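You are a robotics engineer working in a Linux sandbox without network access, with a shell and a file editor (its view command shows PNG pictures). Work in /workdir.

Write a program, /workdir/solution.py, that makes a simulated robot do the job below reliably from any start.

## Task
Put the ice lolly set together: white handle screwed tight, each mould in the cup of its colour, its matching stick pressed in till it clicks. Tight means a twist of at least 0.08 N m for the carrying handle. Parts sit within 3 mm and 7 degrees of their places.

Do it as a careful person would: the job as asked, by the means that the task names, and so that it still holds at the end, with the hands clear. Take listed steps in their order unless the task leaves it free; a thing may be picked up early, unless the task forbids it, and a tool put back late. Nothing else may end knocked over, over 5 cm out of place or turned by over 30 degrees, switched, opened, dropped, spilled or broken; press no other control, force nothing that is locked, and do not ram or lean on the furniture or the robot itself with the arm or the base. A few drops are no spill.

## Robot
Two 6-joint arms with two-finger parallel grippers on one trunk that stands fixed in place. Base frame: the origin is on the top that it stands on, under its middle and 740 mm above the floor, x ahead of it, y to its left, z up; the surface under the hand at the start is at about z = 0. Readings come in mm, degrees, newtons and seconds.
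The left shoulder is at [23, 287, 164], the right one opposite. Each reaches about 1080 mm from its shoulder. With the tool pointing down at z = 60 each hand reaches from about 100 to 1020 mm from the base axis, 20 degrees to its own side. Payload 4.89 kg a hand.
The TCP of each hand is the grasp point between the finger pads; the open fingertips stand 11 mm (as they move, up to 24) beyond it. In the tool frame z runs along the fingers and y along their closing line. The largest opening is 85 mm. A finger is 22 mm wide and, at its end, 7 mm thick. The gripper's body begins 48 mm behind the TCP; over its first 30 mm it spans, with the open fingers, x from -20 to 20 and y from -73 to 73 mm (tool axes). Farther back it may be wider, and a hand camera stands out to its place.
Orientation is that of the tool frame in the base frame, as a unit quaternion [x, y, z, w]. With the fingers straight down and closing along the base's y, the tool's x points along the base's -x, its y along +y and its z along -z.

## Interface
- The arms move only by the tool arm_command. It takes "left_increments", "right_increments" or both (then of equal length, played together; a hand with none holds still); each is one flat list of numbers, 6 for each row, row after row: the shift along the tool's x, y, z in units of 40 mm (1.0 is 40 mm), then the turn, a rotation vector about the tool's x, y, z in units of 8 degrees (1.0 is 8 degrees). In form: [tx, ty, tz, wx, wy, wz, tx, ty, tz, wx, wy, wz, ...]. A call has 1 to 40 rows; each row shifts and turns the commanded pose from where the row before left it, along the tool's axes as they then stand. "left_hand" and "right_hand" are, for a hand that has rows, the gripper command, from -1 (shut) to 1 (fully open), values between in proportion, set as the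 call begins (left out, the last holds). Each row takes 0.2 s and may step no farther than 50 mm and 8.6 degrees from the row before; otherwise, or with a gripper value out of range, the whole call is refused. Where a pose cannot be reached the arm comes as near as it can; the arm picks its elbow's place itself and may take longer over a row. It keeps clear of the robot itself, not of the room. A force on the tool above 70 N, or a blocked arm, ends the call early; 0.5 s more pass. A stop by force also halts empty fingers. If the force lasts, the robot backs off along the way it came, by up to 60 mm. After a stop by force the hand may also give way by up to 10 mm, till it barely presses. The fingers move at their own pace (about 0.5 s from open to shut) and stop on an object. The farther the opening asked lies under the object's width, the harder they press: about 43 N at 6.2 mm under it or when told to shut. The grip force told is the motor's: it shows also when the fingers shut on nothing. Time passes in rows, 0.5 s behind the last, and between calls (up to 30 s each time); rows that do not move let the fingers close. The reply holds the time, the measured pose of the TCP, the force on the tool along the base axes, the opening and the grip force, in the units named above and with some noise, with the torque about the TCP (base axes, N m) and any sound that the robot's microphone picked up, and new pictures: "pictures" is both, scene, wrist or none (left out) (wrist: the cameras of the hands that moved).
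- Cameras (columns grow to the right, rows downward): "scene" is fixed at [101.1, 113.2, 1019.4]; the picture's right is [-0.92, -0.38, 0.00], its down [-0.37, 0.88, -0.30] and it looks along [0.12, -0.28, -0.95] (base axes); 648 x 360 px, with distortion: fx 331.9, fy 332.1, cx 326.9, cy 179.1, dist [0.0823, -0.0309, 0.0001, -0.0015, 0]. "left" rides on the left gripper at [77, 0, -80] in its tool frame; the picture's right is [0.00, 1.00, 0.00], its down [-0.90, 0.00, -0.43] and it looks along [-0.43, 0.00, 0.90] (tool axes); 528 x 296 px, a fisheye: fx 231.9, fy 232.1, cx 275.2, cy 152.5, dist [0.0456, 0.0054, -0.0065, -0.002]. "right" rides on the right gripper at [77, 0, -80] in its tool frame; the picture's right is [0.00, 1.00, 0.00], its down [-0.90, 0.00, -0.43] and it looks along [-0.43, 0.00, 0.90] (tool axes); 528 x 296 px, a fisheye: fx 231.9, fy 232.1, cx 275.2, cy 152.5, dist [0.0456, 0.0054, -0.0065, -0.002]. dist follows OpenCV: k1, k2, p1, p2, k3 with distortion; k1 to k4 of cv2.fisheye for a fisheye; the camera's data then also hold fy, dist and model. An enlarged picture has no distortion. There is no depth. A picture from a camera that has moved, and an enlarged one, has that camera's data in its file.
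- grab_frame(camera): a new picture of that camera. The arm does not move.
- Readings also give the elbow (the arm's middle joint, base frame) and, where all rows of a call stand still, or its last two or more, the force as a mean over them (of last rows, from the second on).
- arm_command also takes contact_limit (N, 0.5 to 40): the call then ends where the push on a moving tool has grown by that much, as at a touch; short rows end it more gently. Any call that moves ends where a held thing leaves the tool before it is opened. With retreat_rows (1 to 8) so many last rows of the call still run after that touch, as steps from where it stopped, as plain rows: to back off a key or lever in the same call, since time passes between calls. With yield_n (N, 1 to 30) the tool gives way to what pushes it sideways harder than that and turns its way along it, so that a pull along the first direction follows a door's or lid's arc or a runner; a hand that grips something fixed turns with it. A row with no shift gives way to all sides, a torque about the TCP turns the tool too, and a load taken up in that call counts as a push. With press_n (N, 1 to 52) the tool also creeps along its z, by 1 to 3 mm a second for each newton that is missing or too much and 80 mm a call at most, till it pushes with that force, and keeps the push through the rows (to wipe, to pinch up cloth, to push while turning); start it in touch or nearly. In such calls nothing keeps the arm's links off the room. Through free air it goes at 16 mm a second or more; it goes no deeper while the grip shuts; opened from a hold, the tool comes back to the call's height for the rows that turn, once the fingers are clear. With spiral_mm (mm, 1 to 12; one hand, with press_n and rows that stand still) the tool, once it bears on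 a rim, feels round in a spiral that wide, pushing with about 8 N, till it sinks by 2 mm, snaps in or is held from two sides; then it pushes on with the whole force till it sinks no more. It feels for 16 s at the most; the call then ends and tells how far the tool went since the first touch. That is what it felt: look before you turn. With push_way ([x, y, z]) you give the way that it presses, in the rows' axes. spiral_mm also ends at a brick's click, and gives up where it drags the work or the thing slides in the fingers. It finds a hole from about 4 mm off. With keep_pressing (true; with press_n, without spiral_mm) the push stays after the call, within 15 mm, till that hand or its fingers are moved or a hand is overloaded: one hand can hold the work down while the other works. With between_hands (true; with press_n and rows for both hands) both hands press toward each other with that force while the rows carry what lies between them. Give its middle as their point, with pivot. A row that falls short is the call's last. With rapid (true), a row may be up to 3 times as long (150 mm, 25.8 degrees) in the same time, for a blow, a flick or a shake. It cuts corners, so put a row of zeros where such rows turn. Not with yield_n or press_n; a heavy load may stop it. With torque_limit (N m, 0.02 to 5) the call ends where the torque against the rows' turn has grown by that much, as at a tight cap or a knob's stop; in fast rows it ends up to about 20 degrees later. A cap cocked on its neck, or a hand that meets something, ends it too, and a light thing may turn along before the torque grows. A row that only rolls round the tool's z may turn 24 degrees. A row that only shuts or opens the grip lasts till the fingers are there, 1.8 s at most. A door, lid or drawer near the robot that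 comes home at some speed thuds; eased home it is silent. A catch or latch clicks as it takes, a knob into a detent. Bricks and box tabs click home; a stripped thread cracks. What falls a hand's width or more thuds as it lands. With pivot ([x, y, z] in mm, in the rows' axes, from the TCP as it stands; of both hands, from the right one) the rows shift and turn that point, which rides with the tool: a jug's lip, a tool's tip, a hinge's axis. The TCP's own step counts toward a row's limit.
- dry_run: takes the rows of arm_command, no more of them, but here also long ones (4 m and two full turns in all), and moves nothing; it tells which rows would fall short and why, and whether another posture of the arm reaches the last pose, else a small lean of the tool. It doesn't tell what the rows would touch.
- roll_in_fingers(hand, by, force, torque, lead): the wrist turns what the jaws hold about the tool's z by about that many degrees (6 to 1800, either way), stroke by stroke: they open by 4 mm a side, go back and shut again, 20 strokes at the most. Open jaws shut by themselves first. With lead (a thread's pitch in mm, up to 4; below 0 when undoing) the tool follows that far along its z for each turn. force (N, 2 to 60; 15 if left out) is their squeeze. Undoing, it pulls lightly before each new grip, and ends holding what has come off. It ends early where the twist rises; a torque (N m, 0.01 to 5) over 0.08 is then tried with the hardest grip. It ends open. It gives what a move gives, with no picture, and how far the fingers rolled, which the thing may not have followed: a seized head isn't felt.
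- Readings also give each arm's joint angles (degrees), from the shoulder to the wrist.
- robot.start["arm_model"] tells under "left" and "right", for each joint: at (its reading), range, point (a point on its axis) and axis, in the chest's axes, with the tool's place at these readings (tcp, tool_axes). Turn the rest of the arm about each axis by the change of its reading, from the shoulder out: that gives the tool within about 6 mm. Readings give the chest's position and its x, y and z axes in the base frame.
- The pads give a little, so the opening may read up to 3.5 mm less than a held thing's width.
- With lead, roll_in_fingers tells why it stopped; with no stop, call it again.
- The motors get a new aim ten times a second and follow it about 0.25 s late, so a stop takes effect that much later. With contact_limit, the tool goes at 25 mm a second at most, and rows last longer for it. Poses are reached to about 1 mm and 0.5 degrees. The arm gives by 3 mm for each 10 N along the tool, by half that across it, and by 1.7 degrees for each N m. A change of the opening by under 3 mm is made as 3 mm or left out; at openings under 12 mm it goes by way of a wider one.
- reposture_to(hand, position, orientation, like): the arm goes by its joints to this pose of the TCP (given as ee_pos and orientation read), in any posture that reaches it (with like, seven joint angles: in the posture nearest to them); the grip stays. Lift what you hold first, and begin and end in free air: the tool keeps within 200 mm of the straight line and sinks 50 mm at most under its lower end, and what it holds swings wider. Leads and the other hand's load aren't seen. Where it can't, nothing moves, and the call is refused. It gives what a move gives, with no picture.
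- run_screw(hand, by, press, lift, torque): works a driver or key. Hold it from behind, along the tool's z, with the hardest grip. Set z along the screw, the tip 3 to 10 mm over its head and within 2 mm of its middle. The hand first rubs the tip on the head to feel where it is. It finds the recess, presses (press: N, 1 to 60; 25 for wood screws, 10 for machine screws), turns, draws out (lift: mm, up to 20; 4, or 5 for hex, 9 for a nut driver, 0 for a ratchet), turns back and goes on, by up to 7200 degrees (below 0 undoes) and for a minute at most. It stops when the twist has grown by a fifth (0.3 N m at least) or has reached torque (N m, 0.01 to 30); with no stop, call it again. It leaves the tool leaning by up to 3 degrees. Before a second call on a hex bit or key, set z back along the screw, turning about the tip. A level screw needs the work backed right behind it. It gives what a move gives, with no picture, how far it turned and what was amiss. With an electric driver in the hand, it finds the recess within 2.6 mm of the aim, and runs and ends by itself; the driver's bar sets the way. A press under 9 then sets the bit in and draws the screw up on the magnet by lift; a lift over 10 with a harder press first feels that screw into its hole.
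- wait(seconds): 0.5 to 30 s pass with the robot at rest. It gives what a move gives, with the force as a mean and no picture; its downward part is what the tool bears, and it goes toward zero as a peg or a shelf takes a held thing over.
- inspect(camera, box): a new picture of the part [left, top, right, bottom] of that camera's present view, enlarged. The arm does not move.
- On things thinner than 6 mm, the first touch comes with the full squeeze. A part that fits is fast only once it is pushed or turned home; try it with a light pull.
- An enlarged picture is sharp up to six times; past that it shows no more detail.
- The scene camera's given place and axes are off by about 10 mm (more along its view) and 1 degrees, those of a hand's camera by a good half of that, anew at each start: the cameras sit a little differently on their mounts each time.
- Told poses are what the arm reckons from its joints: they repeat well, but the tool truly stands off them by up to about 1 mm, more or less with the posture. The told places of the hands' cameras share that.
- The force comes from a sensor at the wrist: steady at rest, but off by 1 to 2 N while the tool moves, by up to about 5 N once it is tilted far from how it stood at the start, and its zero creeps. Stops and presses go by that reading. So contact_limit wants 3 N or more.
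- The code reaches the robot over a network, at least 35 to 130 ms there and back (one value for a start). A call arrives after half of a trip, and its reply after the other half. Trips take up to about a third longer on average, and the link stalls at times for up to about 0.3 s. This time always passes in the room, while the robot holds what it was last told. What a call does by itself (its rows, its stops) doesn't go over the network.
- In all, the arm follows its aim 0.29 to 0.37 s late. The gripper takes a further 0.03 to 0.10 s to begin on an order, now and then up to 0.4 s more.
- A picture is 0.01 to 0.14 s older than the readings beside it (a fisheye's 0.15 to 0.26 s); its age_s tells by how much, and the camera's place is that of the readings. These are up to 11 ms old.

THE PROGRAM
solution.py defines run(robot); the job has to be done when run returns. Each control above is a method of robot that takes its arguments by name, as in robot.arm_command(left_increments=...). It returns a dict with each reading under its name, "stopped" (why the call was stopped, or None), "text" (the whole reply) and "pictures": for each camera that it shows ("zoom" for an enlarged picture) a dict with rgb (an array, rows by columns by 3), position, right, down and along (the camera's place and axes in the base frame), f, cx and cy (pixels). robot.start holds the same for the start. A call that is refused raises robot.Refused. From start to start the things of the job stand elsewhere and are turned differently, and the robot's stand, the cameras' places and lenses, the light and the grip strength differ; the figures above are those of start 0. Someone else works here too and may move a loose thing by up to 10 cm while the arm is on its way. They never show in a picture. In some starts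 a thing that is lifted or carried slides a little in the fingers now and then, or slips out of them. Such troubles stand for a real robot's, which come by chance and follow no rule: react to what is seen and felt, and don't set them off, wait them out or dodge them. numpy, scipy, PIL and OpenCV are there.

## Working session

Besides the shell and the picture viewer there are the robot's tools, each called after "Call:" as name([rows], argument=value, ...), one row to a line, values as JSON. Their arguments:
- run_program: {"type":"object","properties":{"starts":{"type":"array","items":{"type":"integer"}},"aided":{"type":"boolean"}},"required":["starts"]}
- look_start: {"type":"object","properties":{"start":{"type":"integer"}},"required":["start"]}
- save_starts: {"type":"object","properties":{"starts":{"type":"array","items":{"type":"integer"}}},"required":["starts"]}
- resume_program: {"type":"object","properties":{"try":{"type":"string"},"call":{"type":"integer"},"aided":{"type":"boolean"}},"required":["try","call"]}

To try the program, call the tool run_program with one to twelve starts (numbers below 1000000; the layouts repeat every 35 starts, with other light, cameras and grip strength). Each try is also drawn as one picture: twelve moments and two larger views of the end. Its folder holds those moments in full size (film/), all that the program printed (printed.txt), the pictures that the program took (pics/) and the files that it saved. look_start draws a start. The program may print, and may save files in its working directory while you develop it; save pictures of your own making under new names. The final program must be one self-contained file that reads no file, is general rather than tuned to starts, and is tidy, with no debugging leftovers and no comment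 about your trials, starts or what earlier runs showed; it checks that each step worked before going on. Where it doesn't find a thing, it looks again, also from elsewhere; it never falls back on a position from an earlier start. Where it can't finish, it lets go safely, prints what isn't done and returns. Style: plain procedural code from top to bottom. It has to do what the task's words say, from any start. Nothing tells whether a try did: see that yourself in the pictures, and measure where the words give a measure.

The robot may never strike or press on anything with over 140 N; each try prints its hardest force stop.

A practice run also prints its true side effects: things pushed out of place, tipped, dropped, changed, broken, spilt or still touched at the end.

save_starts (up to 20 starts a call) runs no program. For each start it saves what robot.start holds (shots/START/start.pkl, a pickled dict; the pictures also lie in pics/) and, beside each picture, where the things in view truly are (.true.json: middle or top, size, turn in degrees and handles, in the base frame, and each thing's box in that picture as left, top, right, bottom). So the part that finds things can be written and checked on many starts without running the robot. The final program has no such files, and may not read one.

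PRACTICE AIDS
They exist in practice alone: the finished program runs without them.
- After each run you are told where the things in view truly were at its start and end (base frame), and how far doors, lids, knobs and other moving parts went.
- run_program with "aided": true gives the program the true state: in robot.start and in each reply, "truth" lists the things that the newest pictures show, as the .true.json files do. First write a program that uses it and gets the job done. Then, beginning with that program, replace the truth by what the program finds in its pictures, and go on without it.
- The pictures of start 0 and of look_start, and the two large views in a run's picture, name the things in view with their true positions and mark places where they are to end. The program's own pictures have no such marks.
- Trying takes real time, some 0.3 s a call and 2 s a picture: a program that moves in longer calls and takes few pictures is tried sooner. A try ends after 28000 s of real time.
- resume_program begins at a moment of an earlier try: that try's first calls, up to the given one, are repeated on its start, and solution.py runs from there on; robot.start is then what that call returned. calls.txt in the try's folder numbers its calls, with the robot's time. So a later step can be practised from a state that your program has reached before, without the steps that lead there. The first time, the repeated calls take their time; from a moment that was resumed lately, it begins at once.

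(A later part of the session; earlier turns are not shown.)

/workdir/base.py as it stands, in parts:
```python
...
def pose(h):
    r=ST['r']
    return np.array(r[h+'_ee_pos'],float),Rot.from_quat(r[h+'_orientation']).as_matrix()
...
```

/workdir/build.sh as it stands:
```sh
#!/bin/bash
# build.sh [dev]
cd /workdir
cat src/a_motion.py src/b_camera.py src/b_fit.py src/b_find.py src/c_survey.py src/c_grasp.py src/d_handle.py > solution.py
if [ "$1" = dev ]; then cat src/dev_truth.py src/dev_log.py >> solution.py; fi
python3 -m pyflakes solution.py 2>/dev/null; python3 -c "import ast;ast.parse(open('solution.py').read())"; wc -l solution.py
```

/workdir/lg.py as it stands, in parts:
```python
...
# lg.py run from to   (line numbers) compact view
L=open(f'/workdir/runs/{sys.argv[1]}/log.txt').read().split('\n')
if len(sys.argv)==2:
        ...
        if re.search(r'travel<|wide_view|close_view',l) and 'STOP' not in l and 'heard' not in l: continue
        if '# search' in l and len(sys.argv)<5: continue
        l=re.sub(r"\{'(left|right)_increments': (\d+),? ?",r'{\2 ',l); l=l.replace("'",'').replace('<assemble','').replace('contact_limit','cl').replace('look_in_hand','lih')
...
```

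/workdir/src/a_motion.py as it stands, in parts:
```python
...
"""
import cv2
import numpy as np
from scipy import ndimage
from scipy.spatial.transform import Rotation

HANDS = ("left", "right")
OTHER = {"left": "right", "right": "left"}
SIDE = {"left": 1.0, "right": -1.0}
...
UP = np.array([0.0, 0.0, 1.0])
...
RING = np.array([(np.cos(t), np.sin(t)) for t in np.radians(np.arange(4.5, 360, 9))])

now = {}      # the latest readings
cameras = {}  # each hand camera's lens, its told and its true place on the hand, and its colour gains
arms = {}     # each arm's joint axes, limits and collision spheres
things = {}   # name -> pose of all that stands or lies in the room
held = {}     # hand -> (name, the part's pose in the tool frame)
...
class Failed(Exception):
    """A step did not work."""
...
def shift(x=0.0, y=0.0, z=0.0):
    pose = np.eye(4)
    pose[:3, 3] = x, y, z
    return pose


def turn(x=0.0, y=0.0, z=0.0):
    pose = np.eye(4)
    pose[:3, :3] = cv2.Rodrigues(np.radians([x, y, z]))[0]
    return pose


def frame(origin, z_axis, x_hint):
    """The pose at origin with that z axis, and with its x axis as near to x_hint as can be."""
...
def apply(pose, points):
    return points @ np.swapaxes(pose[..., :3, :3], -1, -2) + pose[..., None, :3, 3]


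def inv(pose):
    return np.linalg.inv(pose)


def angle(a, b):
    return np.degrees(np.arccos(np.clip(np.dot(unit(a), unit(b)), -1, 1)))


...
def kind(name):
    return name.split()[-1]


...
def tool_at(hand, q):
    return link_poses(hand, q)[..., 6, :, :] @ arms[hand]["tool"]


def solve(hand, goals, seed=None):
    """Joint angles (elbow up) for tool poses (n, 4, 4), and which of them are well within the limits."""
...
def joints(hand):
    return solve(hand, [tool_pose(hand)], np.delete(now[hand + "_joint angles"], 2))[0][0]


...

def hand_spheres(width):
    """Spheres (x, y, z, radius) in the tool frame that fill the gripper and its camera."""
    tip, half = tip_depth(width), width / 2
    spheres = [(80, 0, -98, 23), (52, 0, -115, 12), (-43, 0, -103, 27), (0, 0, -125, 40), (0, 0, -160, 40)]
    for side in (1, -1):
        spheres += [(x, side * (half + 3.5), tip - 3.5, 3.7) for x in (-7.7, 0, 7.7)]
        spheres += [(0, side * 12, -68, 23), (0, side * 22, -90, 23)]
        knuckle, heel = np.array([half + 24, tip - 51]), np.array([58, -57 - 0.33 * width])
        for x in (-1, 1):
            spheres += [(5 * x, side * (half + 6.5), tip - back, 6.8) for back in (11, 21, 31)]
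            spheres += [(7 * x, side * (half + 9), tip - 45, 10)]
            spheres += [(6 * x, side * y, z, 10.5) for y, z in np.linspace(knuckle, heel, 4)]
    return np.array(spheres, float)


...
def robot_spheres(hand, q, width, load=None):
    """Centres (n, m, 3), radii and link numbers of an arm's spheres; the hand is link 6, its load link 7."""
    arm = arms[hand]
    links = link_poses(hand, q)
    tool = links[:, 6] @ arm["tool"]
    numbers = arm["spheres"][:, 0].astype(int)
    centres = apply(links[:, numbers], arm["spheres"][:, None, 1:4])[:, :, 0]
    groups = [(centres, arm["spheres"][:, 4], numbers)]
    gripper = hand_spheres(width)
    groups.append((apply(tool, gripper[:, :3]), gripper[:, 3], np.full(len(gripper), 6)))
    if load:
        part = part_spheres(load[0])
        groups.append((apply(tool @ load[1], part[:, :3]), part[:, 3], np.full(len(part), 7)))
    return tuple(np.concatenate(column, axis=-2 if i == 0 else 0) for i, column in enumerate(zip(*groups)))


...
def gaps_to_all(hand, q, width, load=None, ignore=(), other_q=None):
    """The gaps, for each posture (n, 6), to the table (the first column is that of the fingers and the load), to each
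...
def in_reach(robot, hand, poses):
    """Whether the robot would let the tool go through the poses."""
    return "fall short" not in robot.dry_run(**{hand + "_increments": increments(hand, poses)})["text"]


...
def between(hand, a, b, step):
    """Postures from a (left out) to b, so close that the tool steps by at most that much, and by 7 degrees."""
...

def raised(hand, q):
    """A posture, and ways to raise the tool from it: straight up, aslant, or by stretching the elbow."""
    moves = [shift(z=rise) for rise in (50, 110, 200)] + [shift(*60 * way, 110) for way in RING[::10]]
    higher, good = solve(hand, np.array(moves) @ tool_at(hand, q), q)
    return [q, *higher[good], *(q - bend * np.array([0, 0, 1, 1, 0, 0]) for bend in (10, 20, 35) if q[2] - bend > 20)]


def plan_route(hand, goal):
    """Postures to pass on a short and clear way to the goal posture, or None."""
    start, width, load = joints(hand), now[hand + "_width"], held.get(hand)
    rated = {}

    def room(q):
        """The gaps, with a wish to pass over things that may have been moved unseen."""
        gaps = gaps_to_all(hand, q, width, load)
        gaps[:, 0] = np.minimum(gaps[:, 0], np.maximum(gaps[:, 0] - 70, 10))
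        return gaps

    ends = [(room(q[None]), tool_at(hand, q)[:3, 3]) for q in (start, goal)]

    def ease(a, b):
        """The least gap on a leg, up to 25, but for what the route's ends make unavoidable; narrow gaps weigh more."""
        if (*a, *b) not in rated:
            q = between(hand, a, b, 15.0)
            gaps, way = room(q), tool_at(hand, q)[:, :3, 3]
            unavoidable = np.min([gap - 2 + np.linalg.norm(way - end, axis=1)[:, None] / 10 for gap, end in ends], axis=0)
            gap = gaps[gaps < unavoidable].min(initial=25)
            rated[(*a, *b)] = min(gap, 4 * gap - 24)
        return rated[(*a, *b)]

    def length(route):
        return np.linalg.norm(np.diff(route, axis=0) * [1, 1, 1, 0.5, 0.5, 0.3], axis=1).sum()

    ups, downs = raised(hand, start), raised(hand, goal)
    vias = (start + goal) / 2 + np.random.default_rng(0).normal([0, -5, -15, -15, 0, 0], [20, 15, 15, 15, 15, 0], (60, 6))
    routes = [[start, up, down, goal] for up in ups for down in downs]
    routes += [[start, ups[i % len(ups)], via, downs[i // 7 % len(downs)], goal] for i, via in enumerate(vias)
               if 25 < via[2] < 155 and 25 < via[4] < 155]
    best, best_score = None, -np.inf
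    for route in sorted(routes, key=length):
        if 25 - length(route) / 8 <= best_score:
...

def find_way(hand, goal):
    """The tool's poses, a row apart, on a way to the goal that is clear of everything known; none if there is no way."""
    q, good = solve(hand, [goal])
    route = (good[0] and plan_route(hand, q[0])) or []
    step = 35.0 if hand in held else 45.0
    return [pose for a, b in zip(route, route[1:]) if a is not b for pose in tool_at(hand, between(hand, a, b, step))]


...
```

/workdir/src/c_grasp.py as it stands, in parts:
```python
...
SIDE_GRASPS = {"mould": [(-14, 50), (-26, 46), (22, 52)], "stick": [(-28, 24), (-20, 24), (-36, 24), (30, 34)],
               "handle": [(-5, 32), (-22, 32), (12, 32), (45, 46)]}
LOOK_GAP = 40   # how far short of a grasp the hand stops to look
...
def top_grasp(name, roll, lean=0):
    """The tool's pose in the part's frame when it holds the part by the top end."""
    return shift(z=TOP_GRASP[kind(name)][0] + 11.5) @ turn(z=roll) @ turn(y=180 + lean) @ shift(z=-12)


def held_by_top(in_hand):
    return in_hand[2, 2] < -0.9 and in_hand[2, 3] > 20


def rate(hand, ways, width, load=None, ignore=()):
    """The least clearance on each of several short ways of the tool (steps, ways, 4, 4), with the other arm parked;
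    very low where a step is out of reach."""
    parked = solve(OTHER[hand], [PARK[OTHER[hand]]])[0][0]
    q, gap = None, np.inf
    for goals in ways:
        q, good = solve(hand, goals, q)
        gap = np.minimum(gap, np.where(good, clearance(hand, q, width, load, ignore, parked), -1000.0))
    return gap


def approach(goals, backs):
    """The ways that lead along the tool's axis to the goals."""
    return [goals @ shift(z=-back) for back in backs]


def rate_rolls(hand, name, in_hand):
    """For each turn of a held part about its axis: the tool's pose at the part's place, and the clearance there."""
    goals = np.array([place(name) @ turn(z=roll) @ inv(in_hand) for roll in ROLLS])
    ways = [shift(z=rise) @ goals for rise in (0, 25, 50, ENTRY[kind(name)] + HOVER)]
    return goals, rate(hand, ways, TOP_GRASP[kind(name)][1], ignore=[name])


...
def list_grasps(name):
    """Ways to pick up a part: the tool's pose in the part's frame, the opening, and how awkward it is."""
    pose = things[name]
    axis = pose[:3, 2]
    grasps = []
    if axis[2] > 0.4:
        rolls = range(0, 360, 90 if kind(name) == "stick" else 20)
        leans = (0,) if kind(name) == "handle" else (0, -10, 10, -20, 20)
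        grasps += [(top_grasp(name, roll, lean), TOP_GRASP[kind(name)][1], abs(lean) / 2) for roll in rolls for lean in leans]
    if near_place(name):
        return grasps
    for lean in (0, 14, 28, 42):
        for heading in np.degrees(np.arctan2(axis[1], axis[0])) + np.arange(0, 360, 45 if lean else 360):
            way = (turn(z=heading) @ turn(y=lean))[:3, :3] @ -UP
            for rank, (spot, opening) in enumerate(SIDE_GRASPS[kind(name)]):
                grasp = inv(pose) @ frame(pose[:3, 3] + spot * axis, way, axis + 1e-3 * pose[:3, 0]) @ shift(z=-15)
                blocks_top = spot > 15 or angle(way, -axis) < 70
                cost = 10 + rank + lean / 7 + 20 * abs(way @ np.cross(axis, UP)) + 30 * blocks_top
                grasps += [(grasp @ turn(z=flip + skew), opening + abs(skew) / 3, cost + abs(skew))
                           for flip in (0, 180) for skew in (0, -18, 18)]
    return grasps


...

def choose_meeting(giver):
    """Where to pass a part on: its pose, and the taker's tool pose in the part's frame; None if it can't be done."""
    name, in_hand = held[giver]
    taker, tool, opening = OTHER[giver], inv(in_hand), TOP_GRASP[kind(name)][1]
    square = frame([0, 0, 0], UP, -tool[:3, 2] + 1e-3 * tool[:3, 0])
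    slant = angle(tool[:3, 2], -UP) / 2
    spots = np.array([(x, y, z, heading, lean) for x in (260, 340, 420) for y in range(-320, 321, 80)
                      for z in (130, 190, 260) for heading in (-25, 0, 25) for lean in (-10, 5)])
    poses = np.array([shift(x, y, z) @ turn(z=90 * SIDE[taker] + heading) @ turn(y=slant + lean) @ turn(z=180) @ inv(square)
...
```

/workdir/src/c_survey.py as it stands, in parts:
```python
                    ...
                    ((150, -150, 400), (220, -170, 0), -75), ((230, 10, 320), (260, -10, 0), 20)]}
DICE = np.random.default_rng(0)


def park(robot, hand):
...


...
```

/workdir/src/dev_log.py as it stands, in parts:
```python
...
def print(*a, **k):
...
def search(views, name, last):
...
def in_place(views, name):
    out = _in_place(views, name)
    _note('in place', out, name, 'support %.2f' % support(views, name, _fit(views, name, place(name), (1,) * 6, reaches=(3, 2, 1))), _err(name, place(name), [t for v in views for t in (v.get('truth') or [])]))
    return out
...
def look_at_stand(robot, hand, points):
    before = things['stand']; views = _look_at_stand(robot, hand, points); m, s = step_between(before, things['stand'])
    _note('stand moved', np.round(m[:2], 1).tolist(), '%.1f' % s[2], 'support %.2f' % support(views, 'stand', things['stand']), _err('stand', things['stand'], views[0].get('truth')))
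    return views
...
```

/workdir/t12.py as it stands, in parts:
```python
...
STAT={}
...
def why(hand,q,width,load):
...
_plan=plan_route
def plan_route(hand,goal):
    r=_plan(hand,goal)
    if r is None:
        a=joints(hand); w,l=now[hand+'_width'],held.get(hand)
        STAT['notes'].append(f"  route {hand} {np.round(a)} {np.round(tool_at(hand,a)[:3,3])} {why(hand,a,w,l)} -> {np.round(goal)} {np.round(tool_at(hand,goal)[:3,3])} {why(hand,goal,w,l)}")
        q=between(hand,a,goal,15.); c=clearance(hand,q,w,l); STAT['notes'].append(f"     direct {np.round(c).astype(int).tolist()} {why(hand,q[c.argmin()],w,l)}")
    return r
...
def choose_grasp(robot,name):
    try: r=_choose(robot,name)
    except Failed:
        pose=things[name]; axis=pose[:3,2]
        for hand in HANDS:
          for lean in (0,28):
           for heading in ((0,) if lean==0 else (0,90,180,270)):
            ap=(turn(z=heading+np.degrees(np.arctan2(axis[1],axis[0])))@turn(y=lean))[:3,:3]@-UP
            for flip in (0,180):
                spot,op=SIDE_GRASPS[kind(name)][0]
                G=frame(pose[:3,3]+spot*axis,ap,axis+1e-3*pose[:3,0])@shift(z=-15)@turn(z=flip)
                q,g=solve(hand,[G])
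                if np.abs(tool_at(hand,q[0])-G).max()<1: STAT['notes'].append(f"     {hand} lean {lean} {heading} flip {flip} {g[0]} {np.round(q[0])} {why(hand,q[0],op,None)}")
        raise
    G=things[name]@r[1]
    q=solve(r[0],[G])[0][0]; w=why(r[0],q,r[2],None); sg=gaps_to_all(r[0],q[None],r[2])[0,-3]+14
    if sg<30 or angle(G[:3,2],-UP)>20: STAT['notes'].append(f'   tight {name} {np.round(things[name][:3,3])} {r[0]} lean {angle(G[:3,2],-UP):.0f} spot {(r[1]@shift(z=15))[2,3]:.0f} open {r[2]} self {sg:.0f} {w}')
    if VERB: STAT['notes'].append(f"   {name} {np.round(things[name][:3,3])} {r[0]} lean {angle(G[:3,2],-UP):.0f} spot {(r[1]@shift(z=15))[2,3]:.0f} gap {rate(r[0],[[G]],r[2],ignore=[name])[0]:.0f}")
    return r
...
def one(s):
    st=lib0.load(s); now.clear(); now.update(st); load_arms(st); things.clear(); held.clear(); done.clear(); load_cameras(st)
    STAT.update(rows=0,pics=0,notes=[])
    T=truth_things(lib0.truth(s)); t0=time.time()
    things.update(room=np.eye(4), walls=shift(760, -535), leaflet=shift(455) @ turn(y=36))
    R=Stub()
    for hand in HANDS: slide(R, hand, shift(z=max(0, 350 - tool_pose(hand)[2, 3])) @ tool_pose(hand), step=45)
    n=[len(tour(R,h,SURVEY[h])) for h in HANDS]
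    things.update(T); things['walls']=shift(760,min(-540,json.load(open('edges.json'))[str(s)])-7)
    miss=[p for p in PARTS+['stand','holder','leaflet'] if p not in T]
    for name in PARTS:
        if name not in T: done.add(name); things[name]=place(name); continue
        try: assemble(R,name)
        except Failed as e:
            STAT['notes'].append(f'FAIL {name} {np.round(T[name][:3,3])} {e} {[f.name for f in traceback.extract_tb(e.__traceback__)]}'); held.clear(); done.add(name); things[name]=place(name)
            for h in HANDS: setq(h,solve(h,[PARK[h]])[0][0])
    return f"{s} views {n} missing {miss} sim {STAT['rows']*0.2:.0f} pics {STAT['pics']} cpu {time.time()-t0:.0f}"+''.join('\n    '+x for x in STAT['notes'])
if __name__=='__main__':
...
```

```bash
cd /workdir; python3 - <<'E'
def sub(f,a,b):
    s=open(f).read(); assert s.count(a)==1,(f,a,s.count(a)); open(f,'w').write(s.replace(a,b))
def cut(f,a,b,new):
    s=open(f).read(); i=s.index(a); j=s.index(b,i); open(f,'w').write(s[:i]+new+s[j:])
A='src/a_motion.py'
sub(A,'''import cv2
import numpy as np
from scipy import ndimage
''','''from functools import lru_cache

import cv2
import numpy as np
from scipy import ndimage
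from scipy.sparse.csgraph import dijkstra
''')
sub(A,'''def hand_spheres(width):''','''@lru_cache(maxsize=None)
def hand_spheres(width):''')
sub(A,'''    gripper = hand_spheres(width)
    groups.append((apply(tool, gripper[:, :3]), gripper[:, 3], np.full(len(gripper), 6)))
''','''    gripper = np.array([hand_spheres(round(opening)) for opening in np.atleast_1d(width)])
    groups.append((apply(tool, gripper[..., :3]), gripper[0, :, 3], np.full(gripper.shape[1], 6)))
''')
cut(A,'def raised(hand, q):','def find_way(','''def raised(hand, q):
    """Ways to raise the tool from a posture: straight up, aslant, or by stretching the elbow."""
    moves = [shift(z=rise) for rise in (50, 110, 200)] + [shift(*80 * way, rise) for way in RING[::10] for rise in (25, 110)]
    higher, good = solve(hand, np.array(moves) @ tool_at(hand, q), q)
    return [*higher[good], *(q - bend * np.array([0, 0, 1, 1, 0, 0]) for bend in (10, 20, 35) if q[2] - bend > 20)]


def plan_route(hand, goal):
    """Postures to pass on a short and clear way to the goal posture; none if there is no such way."""
    start, width, load = joints(hand), now[hand + "_width"], held.get(hand)

    def room(q):
        """The gaps, with a wish to pass over things that may have been moved unseen."""
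        gaps = gaps_to_all(hand, q, width, load)
        gaps[:, 0] = np.minimum(gaps[:, 0], np.maximum(gaps[:, 0] - 70, 10))
        return gaps

    ends = [(room(q[None]), tool_at(hand, q)[:3, 3]) for q in (start, goal)]

    def risk(q):
        """How far each posture's least gap is under 25, but for what the route's ends make unavoidable."""
        gaps, way = room(q), tool_at(hand, q)[:, :3, 3]
        unavoidable = np.min([gap - 2 + np.linalg.norm(way - end, axis=1)[:, None] / 10 for gap, end in ends], axis=0)
        least = np.where(gaps < unavoidable, gaps, 25).min(axis=1, initial=25)
        return np.where(least < -1, np.inf, 25 - np.minimum(least, 4 * least - 24))

    vias = start + (goal - start) * DICE.uniform(0.1, 0.9, (150, 1))
    vias = vias + DICE.normal([0, -5, -15, -15, 0, 0], [20, 15, 15, 15, 15, 20], vias.shape)
    vias = vias[(np.abs(vias[:, [2, 4]] - 90) < 65).all(axis=1) & (np.abs(vias[:, 5]) < 170)]
    stops = np.vstack([*raised(hand, start), *raised(hand, goal), vias])
    stops = np.vstack([start, goal, stops[np.isfinite(risk(stops))][:80]])
    lengths = np.linalg.norm((stops[:, None] - stops) * [1, 1, 1, 0.5, 0.5, 0.3], axis=2) / 8 + 0.5
    cost = lengths + np.maximum.outer(*[risk(stops)] * 2) / 2
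    tried = np.zeros(cost.shape, bool)

    def cheapest(costs):
        before, route = dijkstra(costs, indices=1, return_predecessors=True)[1], [0]
        while before[route[-1]] >= 0:
            route.append(before[route[-1]])
        return route if len(route) > 1 else []

    for attempt in range(600):
        route = cheapest(cost)
        untried = [leg for leg in zip(route, route[1:]) if not tried[leg]]
        if not untried or (attempt > 120 and cheapest(cost * tried)):
            break
        for a, b in untried:
            tried[a, b] = tried[b, a] = True
            cost[a, b] = cost[b, a] = lengths[a, b] + risk(between(hand, stops[a], stops[b], 15.0)).max()
    return stops[cheapest(np.where(tried, cost, np.inf))]


''')
sub(A,"if not untried or (attempt > 120 and cheapest(cost * tried)):","if not untried or (attempt > 60 and cheapest(np.where(tried, cost, np.inf))):")
sub(A,'''    route = (good[0] and plan_route(hand, q[0])) or []
''','''    route = plan_route(hand, q[0]) if good[0] else []
''')
sub(A,"for a, b in zip(route, route[1:]) if a is not b for pose","for a, b in zip(route, route[1:]) for pose")
sub(A,'''
now = {} ''','''DICE = np.random.default_rng(0)

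now = {} ''')
sub('src/c_survey.py',"DICE = np.random.default_rng(0)\n","")
G='src/c_grasp.py'
cut(G,'    for lean in (0, 14, 28, 42):','def choose_meeting','''    for lean in (0, 14, 28, 40, 52):
        for heading in np.degrees(np.arctan2(axis[1], axis[0])) + np.arange(0, 360, 360 if lean == 0 else 45 if lean < 20 else 24):
            way = (turn(z=heading) @ turn(y=lean))[:3, :3] @ -UP
            for rank, (spot, opening) in enumerate(SIDE_GRASPS[kind(name)]):
                grasp = inv(pose) @ frame(pose[:3, 3] + spot * axis, way, axis + 1e-3 * pose[:3, 0]) @ shift(z=-15)
                blocks_top = spot > 15 or angle(way, -axis) < 70
                cost = 10 + rank + lean / 7 + 14 * abs(way @ np.cross(axis, UP)) + 30 * blocks_top
                grasps += [(grasp @ turn(z=flip + skew), opening + abs(skew) / 4, cost + abs(skew) / 2)
                           for flip in (0, 180) for skew in (0, -20, 20)]
    return grasps


def rate_grasps(hand, name, listed):
    """Those of the listed grasps for which that hand has room, each with its merit, which is 18 at the most."""
    grasps, openings, costs = map(np.array, zip(*listed))
    clear = rate(hand, [things[name] @ grasps], openings) > 0
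    if not clear.any():
        return []
    grasps, openings, costs, goals = grasps[clear], openings[clear], costs[clear], things[name] @ grasps[clear]
    gaps = rate(hand, approach(goals, (100, LOOK_GAP, 20, 0)), openings, ignore=[name])
    room = np.minimum(rate(hand, approach(goals, [100]), openings), 40)
    lifted = rate(hand, [shift(z=rise) @ goals for rise in (0, 25, 50, 80)], 15, ignore=[name])
    merits = np.min([3 * gaps - 12, gaps, 0 * gaps + 14], axis=0) + room / 10 + np.clip(2 * lifted, -60, 0) - costs
    return list(zip(merits[gaps > 1], grasps[gaps > 1], openings[gaps > 1]))


def can_fetch(robot, hand, goal):
    """Whether the arm can get to a grasp, and lift the part from there."""
    park(robot, OTHER[hand])
    way = find_way(hand, goal @ shift(z=-100))
    onward = approach(goal, (100, 70, 40, 20, 0)) + [shift(z=rise) @ goal for rise in (20, 40, 70)]
    return bool(way) and in_reach(robot, hand, way[::len(way) // 25 + 1] + onward)


def choose_grasp(robot, name):
    """The hand, the tool's pose in the part's frame, and the opening with which to pick up a part."""
    listed, options, refused = sorted(list_grasps(name), key=lambda grasp: grasp[2]), [], 0
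    cramped = {hand: 10 - np.clip(rate_rolls(hand, name, inv(top_grasp(name, 0)))[1].max(), -20, 10) for hand in HANDS}
    while listed:
        batch, listed = listed[:100], listed[100:]
        for hand in HANDS:
            far_side = 2 * (SIDE[hand] * (things[name][1, 3] - 60) < 0)
            options += [(merit - far_side - cramped[hand if held_by_top(inv(grasp)) else OTHER[hand]], hand, grasp, opening)
                        for merit, grasp, opening in rate_grasps(hand, name, batch)]
        options.sort(key=lambda option: option[0])
        while options and refused < 30 and (not listed or options[-1][0] > 14 - listed[0][2]):
            _, hand, grasp, opening = options.pop()
            if can_fetch(robot, hand, things[name] @ grasp):
                return hand, grasp, opening
            refused += 1
    raise Failed(f"no way to take hold of the {name}")


''')
T='t12.py'
sub(T,"    r=_plan(hand,goal)\n    if r is None:","    t=time.time(); r=_plan(hand,goal); STAT['tr']=STAT.get('tr',0)+time.time()-t\n    if len(r):\n        q=np.vstack([between(hand,a,b,15.) for a,b in zip(r,r[1:])]); w,l=now[hand+'_width'],held.get(hand); c=gaps_to_all(hand,q,w,l).min(axis=1)\n        if c.min()<min(5,c[0]-1,c[-1]-1): STAT['notes'].append(f'   narrow {hand} {c.min():.0f} ends {c[0]:.0f} {c[-1]:.0f} {why(hand,q[c.argmin()],w,l)} n {len(r)}')\n    else:")
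sub(T,"STAT.update(rows=0,pics=0,notes=[])\n    T=","STAT.update(rows=0,pics=0,notes=[],tr=0)\n    T=")
sub(T,"cpu {time.time()-t0:.0f}\"","cpu {time.time()-t0:.0f} route {STAT['tr']:.0f}\"")
sub(T,"if sg<30 or angle(G[:3,2],-UP)>20:","if sg<24 or angle(G[:3,2],-UP)>35 or r[2] not in (24,30,32,44,48):")
E
./build.sh dev; export OMP_NUM_THREADS=1 OPENBLAS_NUM_THREADS=1; timeout 570 python3 t12.py 15 20 1 19 0 2 2>&1 | cut -c1-200
```

```text
1531 solution.py
15 views [4, 4] missing [] sim 539 pics 66 cpu 25 route 7
       tight green stick [ 119. -246.   24.] right lean 52 spot -28 open 29.0 self 90 [('green stick', 6.6, 6), ('holder', 15.4, 6)]
20 views [4, 4] missing ['holder'] sim 612 pics 67 cpu 27 route 8
1 views [4, 4] missing ['holder'] sim 551 pics 66 cpu 23 route 7
19 views [4, 4] missing [] sim 559 pics 65 cpu 23 route 7
       tight orange stick [ 115. -189.   24.] right lean 40 spot -28 open 24.0 self 115 [('orange stick', 8.5, 6), ('holder', 12.6, 6)]
0 views [4, 4] missing [] sim 613 pics 67 cpu 30 route 8
2 views [4, 4] missing [] sim 553 pics 66 cpu 27 route 7
       tight blue stick [  84. -207.   23.] right lean 40 spot -36 open 29.0 self 69 [('blue stick', 8.4, 6), ('holder', 8.6, 6)]
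```

```bash
cd /workdir
cat > sm.py <<'E'
# sm.py PREFIX : summary of runs
import sys,glob,re
for d in sorted(glob.glob(f'/workdir/runs/{sys.argv[1]}*')):
    try: L=open(d+'/log.txt').read().split('\n')
    except OSError: continue
    print(d.split('/')[-1],len(L))
    for i,l in enumerate(L):
        if 'PRINT' in l or 'Error' in l: print('   ',i,l[11:170])
        elif 'spiral' in l: print('   ',i,'spiral',re.sub(r'.*?([lr]:\[[^\]]*\]).*',r'\1',l))
        elif 'out of reach' in l: print('   ',i,l.split(' ')[3],re.search(r'\(row \d+: ([^)]*)',l)[1][:70])
        elif 'STOP' in l and not re.search('changed by as much|torque grew|it sank',l): print('   ',i,l.split(' ')[3],l[l.index('STOP'):][:120])
        elif 'in hand' in l:
            m=re.search(r'moved \[(.*?)\] (\S+) support (\S+)',l)
            if 'False' in l or max(abs(float(x)) for x in m[1].split(','))>3.5 or float(m[2])>4 or float(m[3])<0.5: print('   ',i,l[5:150])
        elif 'in place' in l and float(re.search(r'support (\S+)',l)[1])<0.4: print('   ',i,l[5:120])
        elif 'stand moved' in l:
            m=re.search(r'err \[(.*?)\] yaw (\S+)',l)
            if m and (max(abs(float(x)) for x in m[1].split(','))>2.5 or abs(float(m[2]))>3): print('   ',i,l[5:120])
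        elif '# search' in l and 'None' in l: print('   ',i,l[5:100])
E
free -m
```

```text
               total        used        free      shared  buff/cache   available
Mem:            3984         326        3559          13         321        3657
Swap:              0           0           0
```

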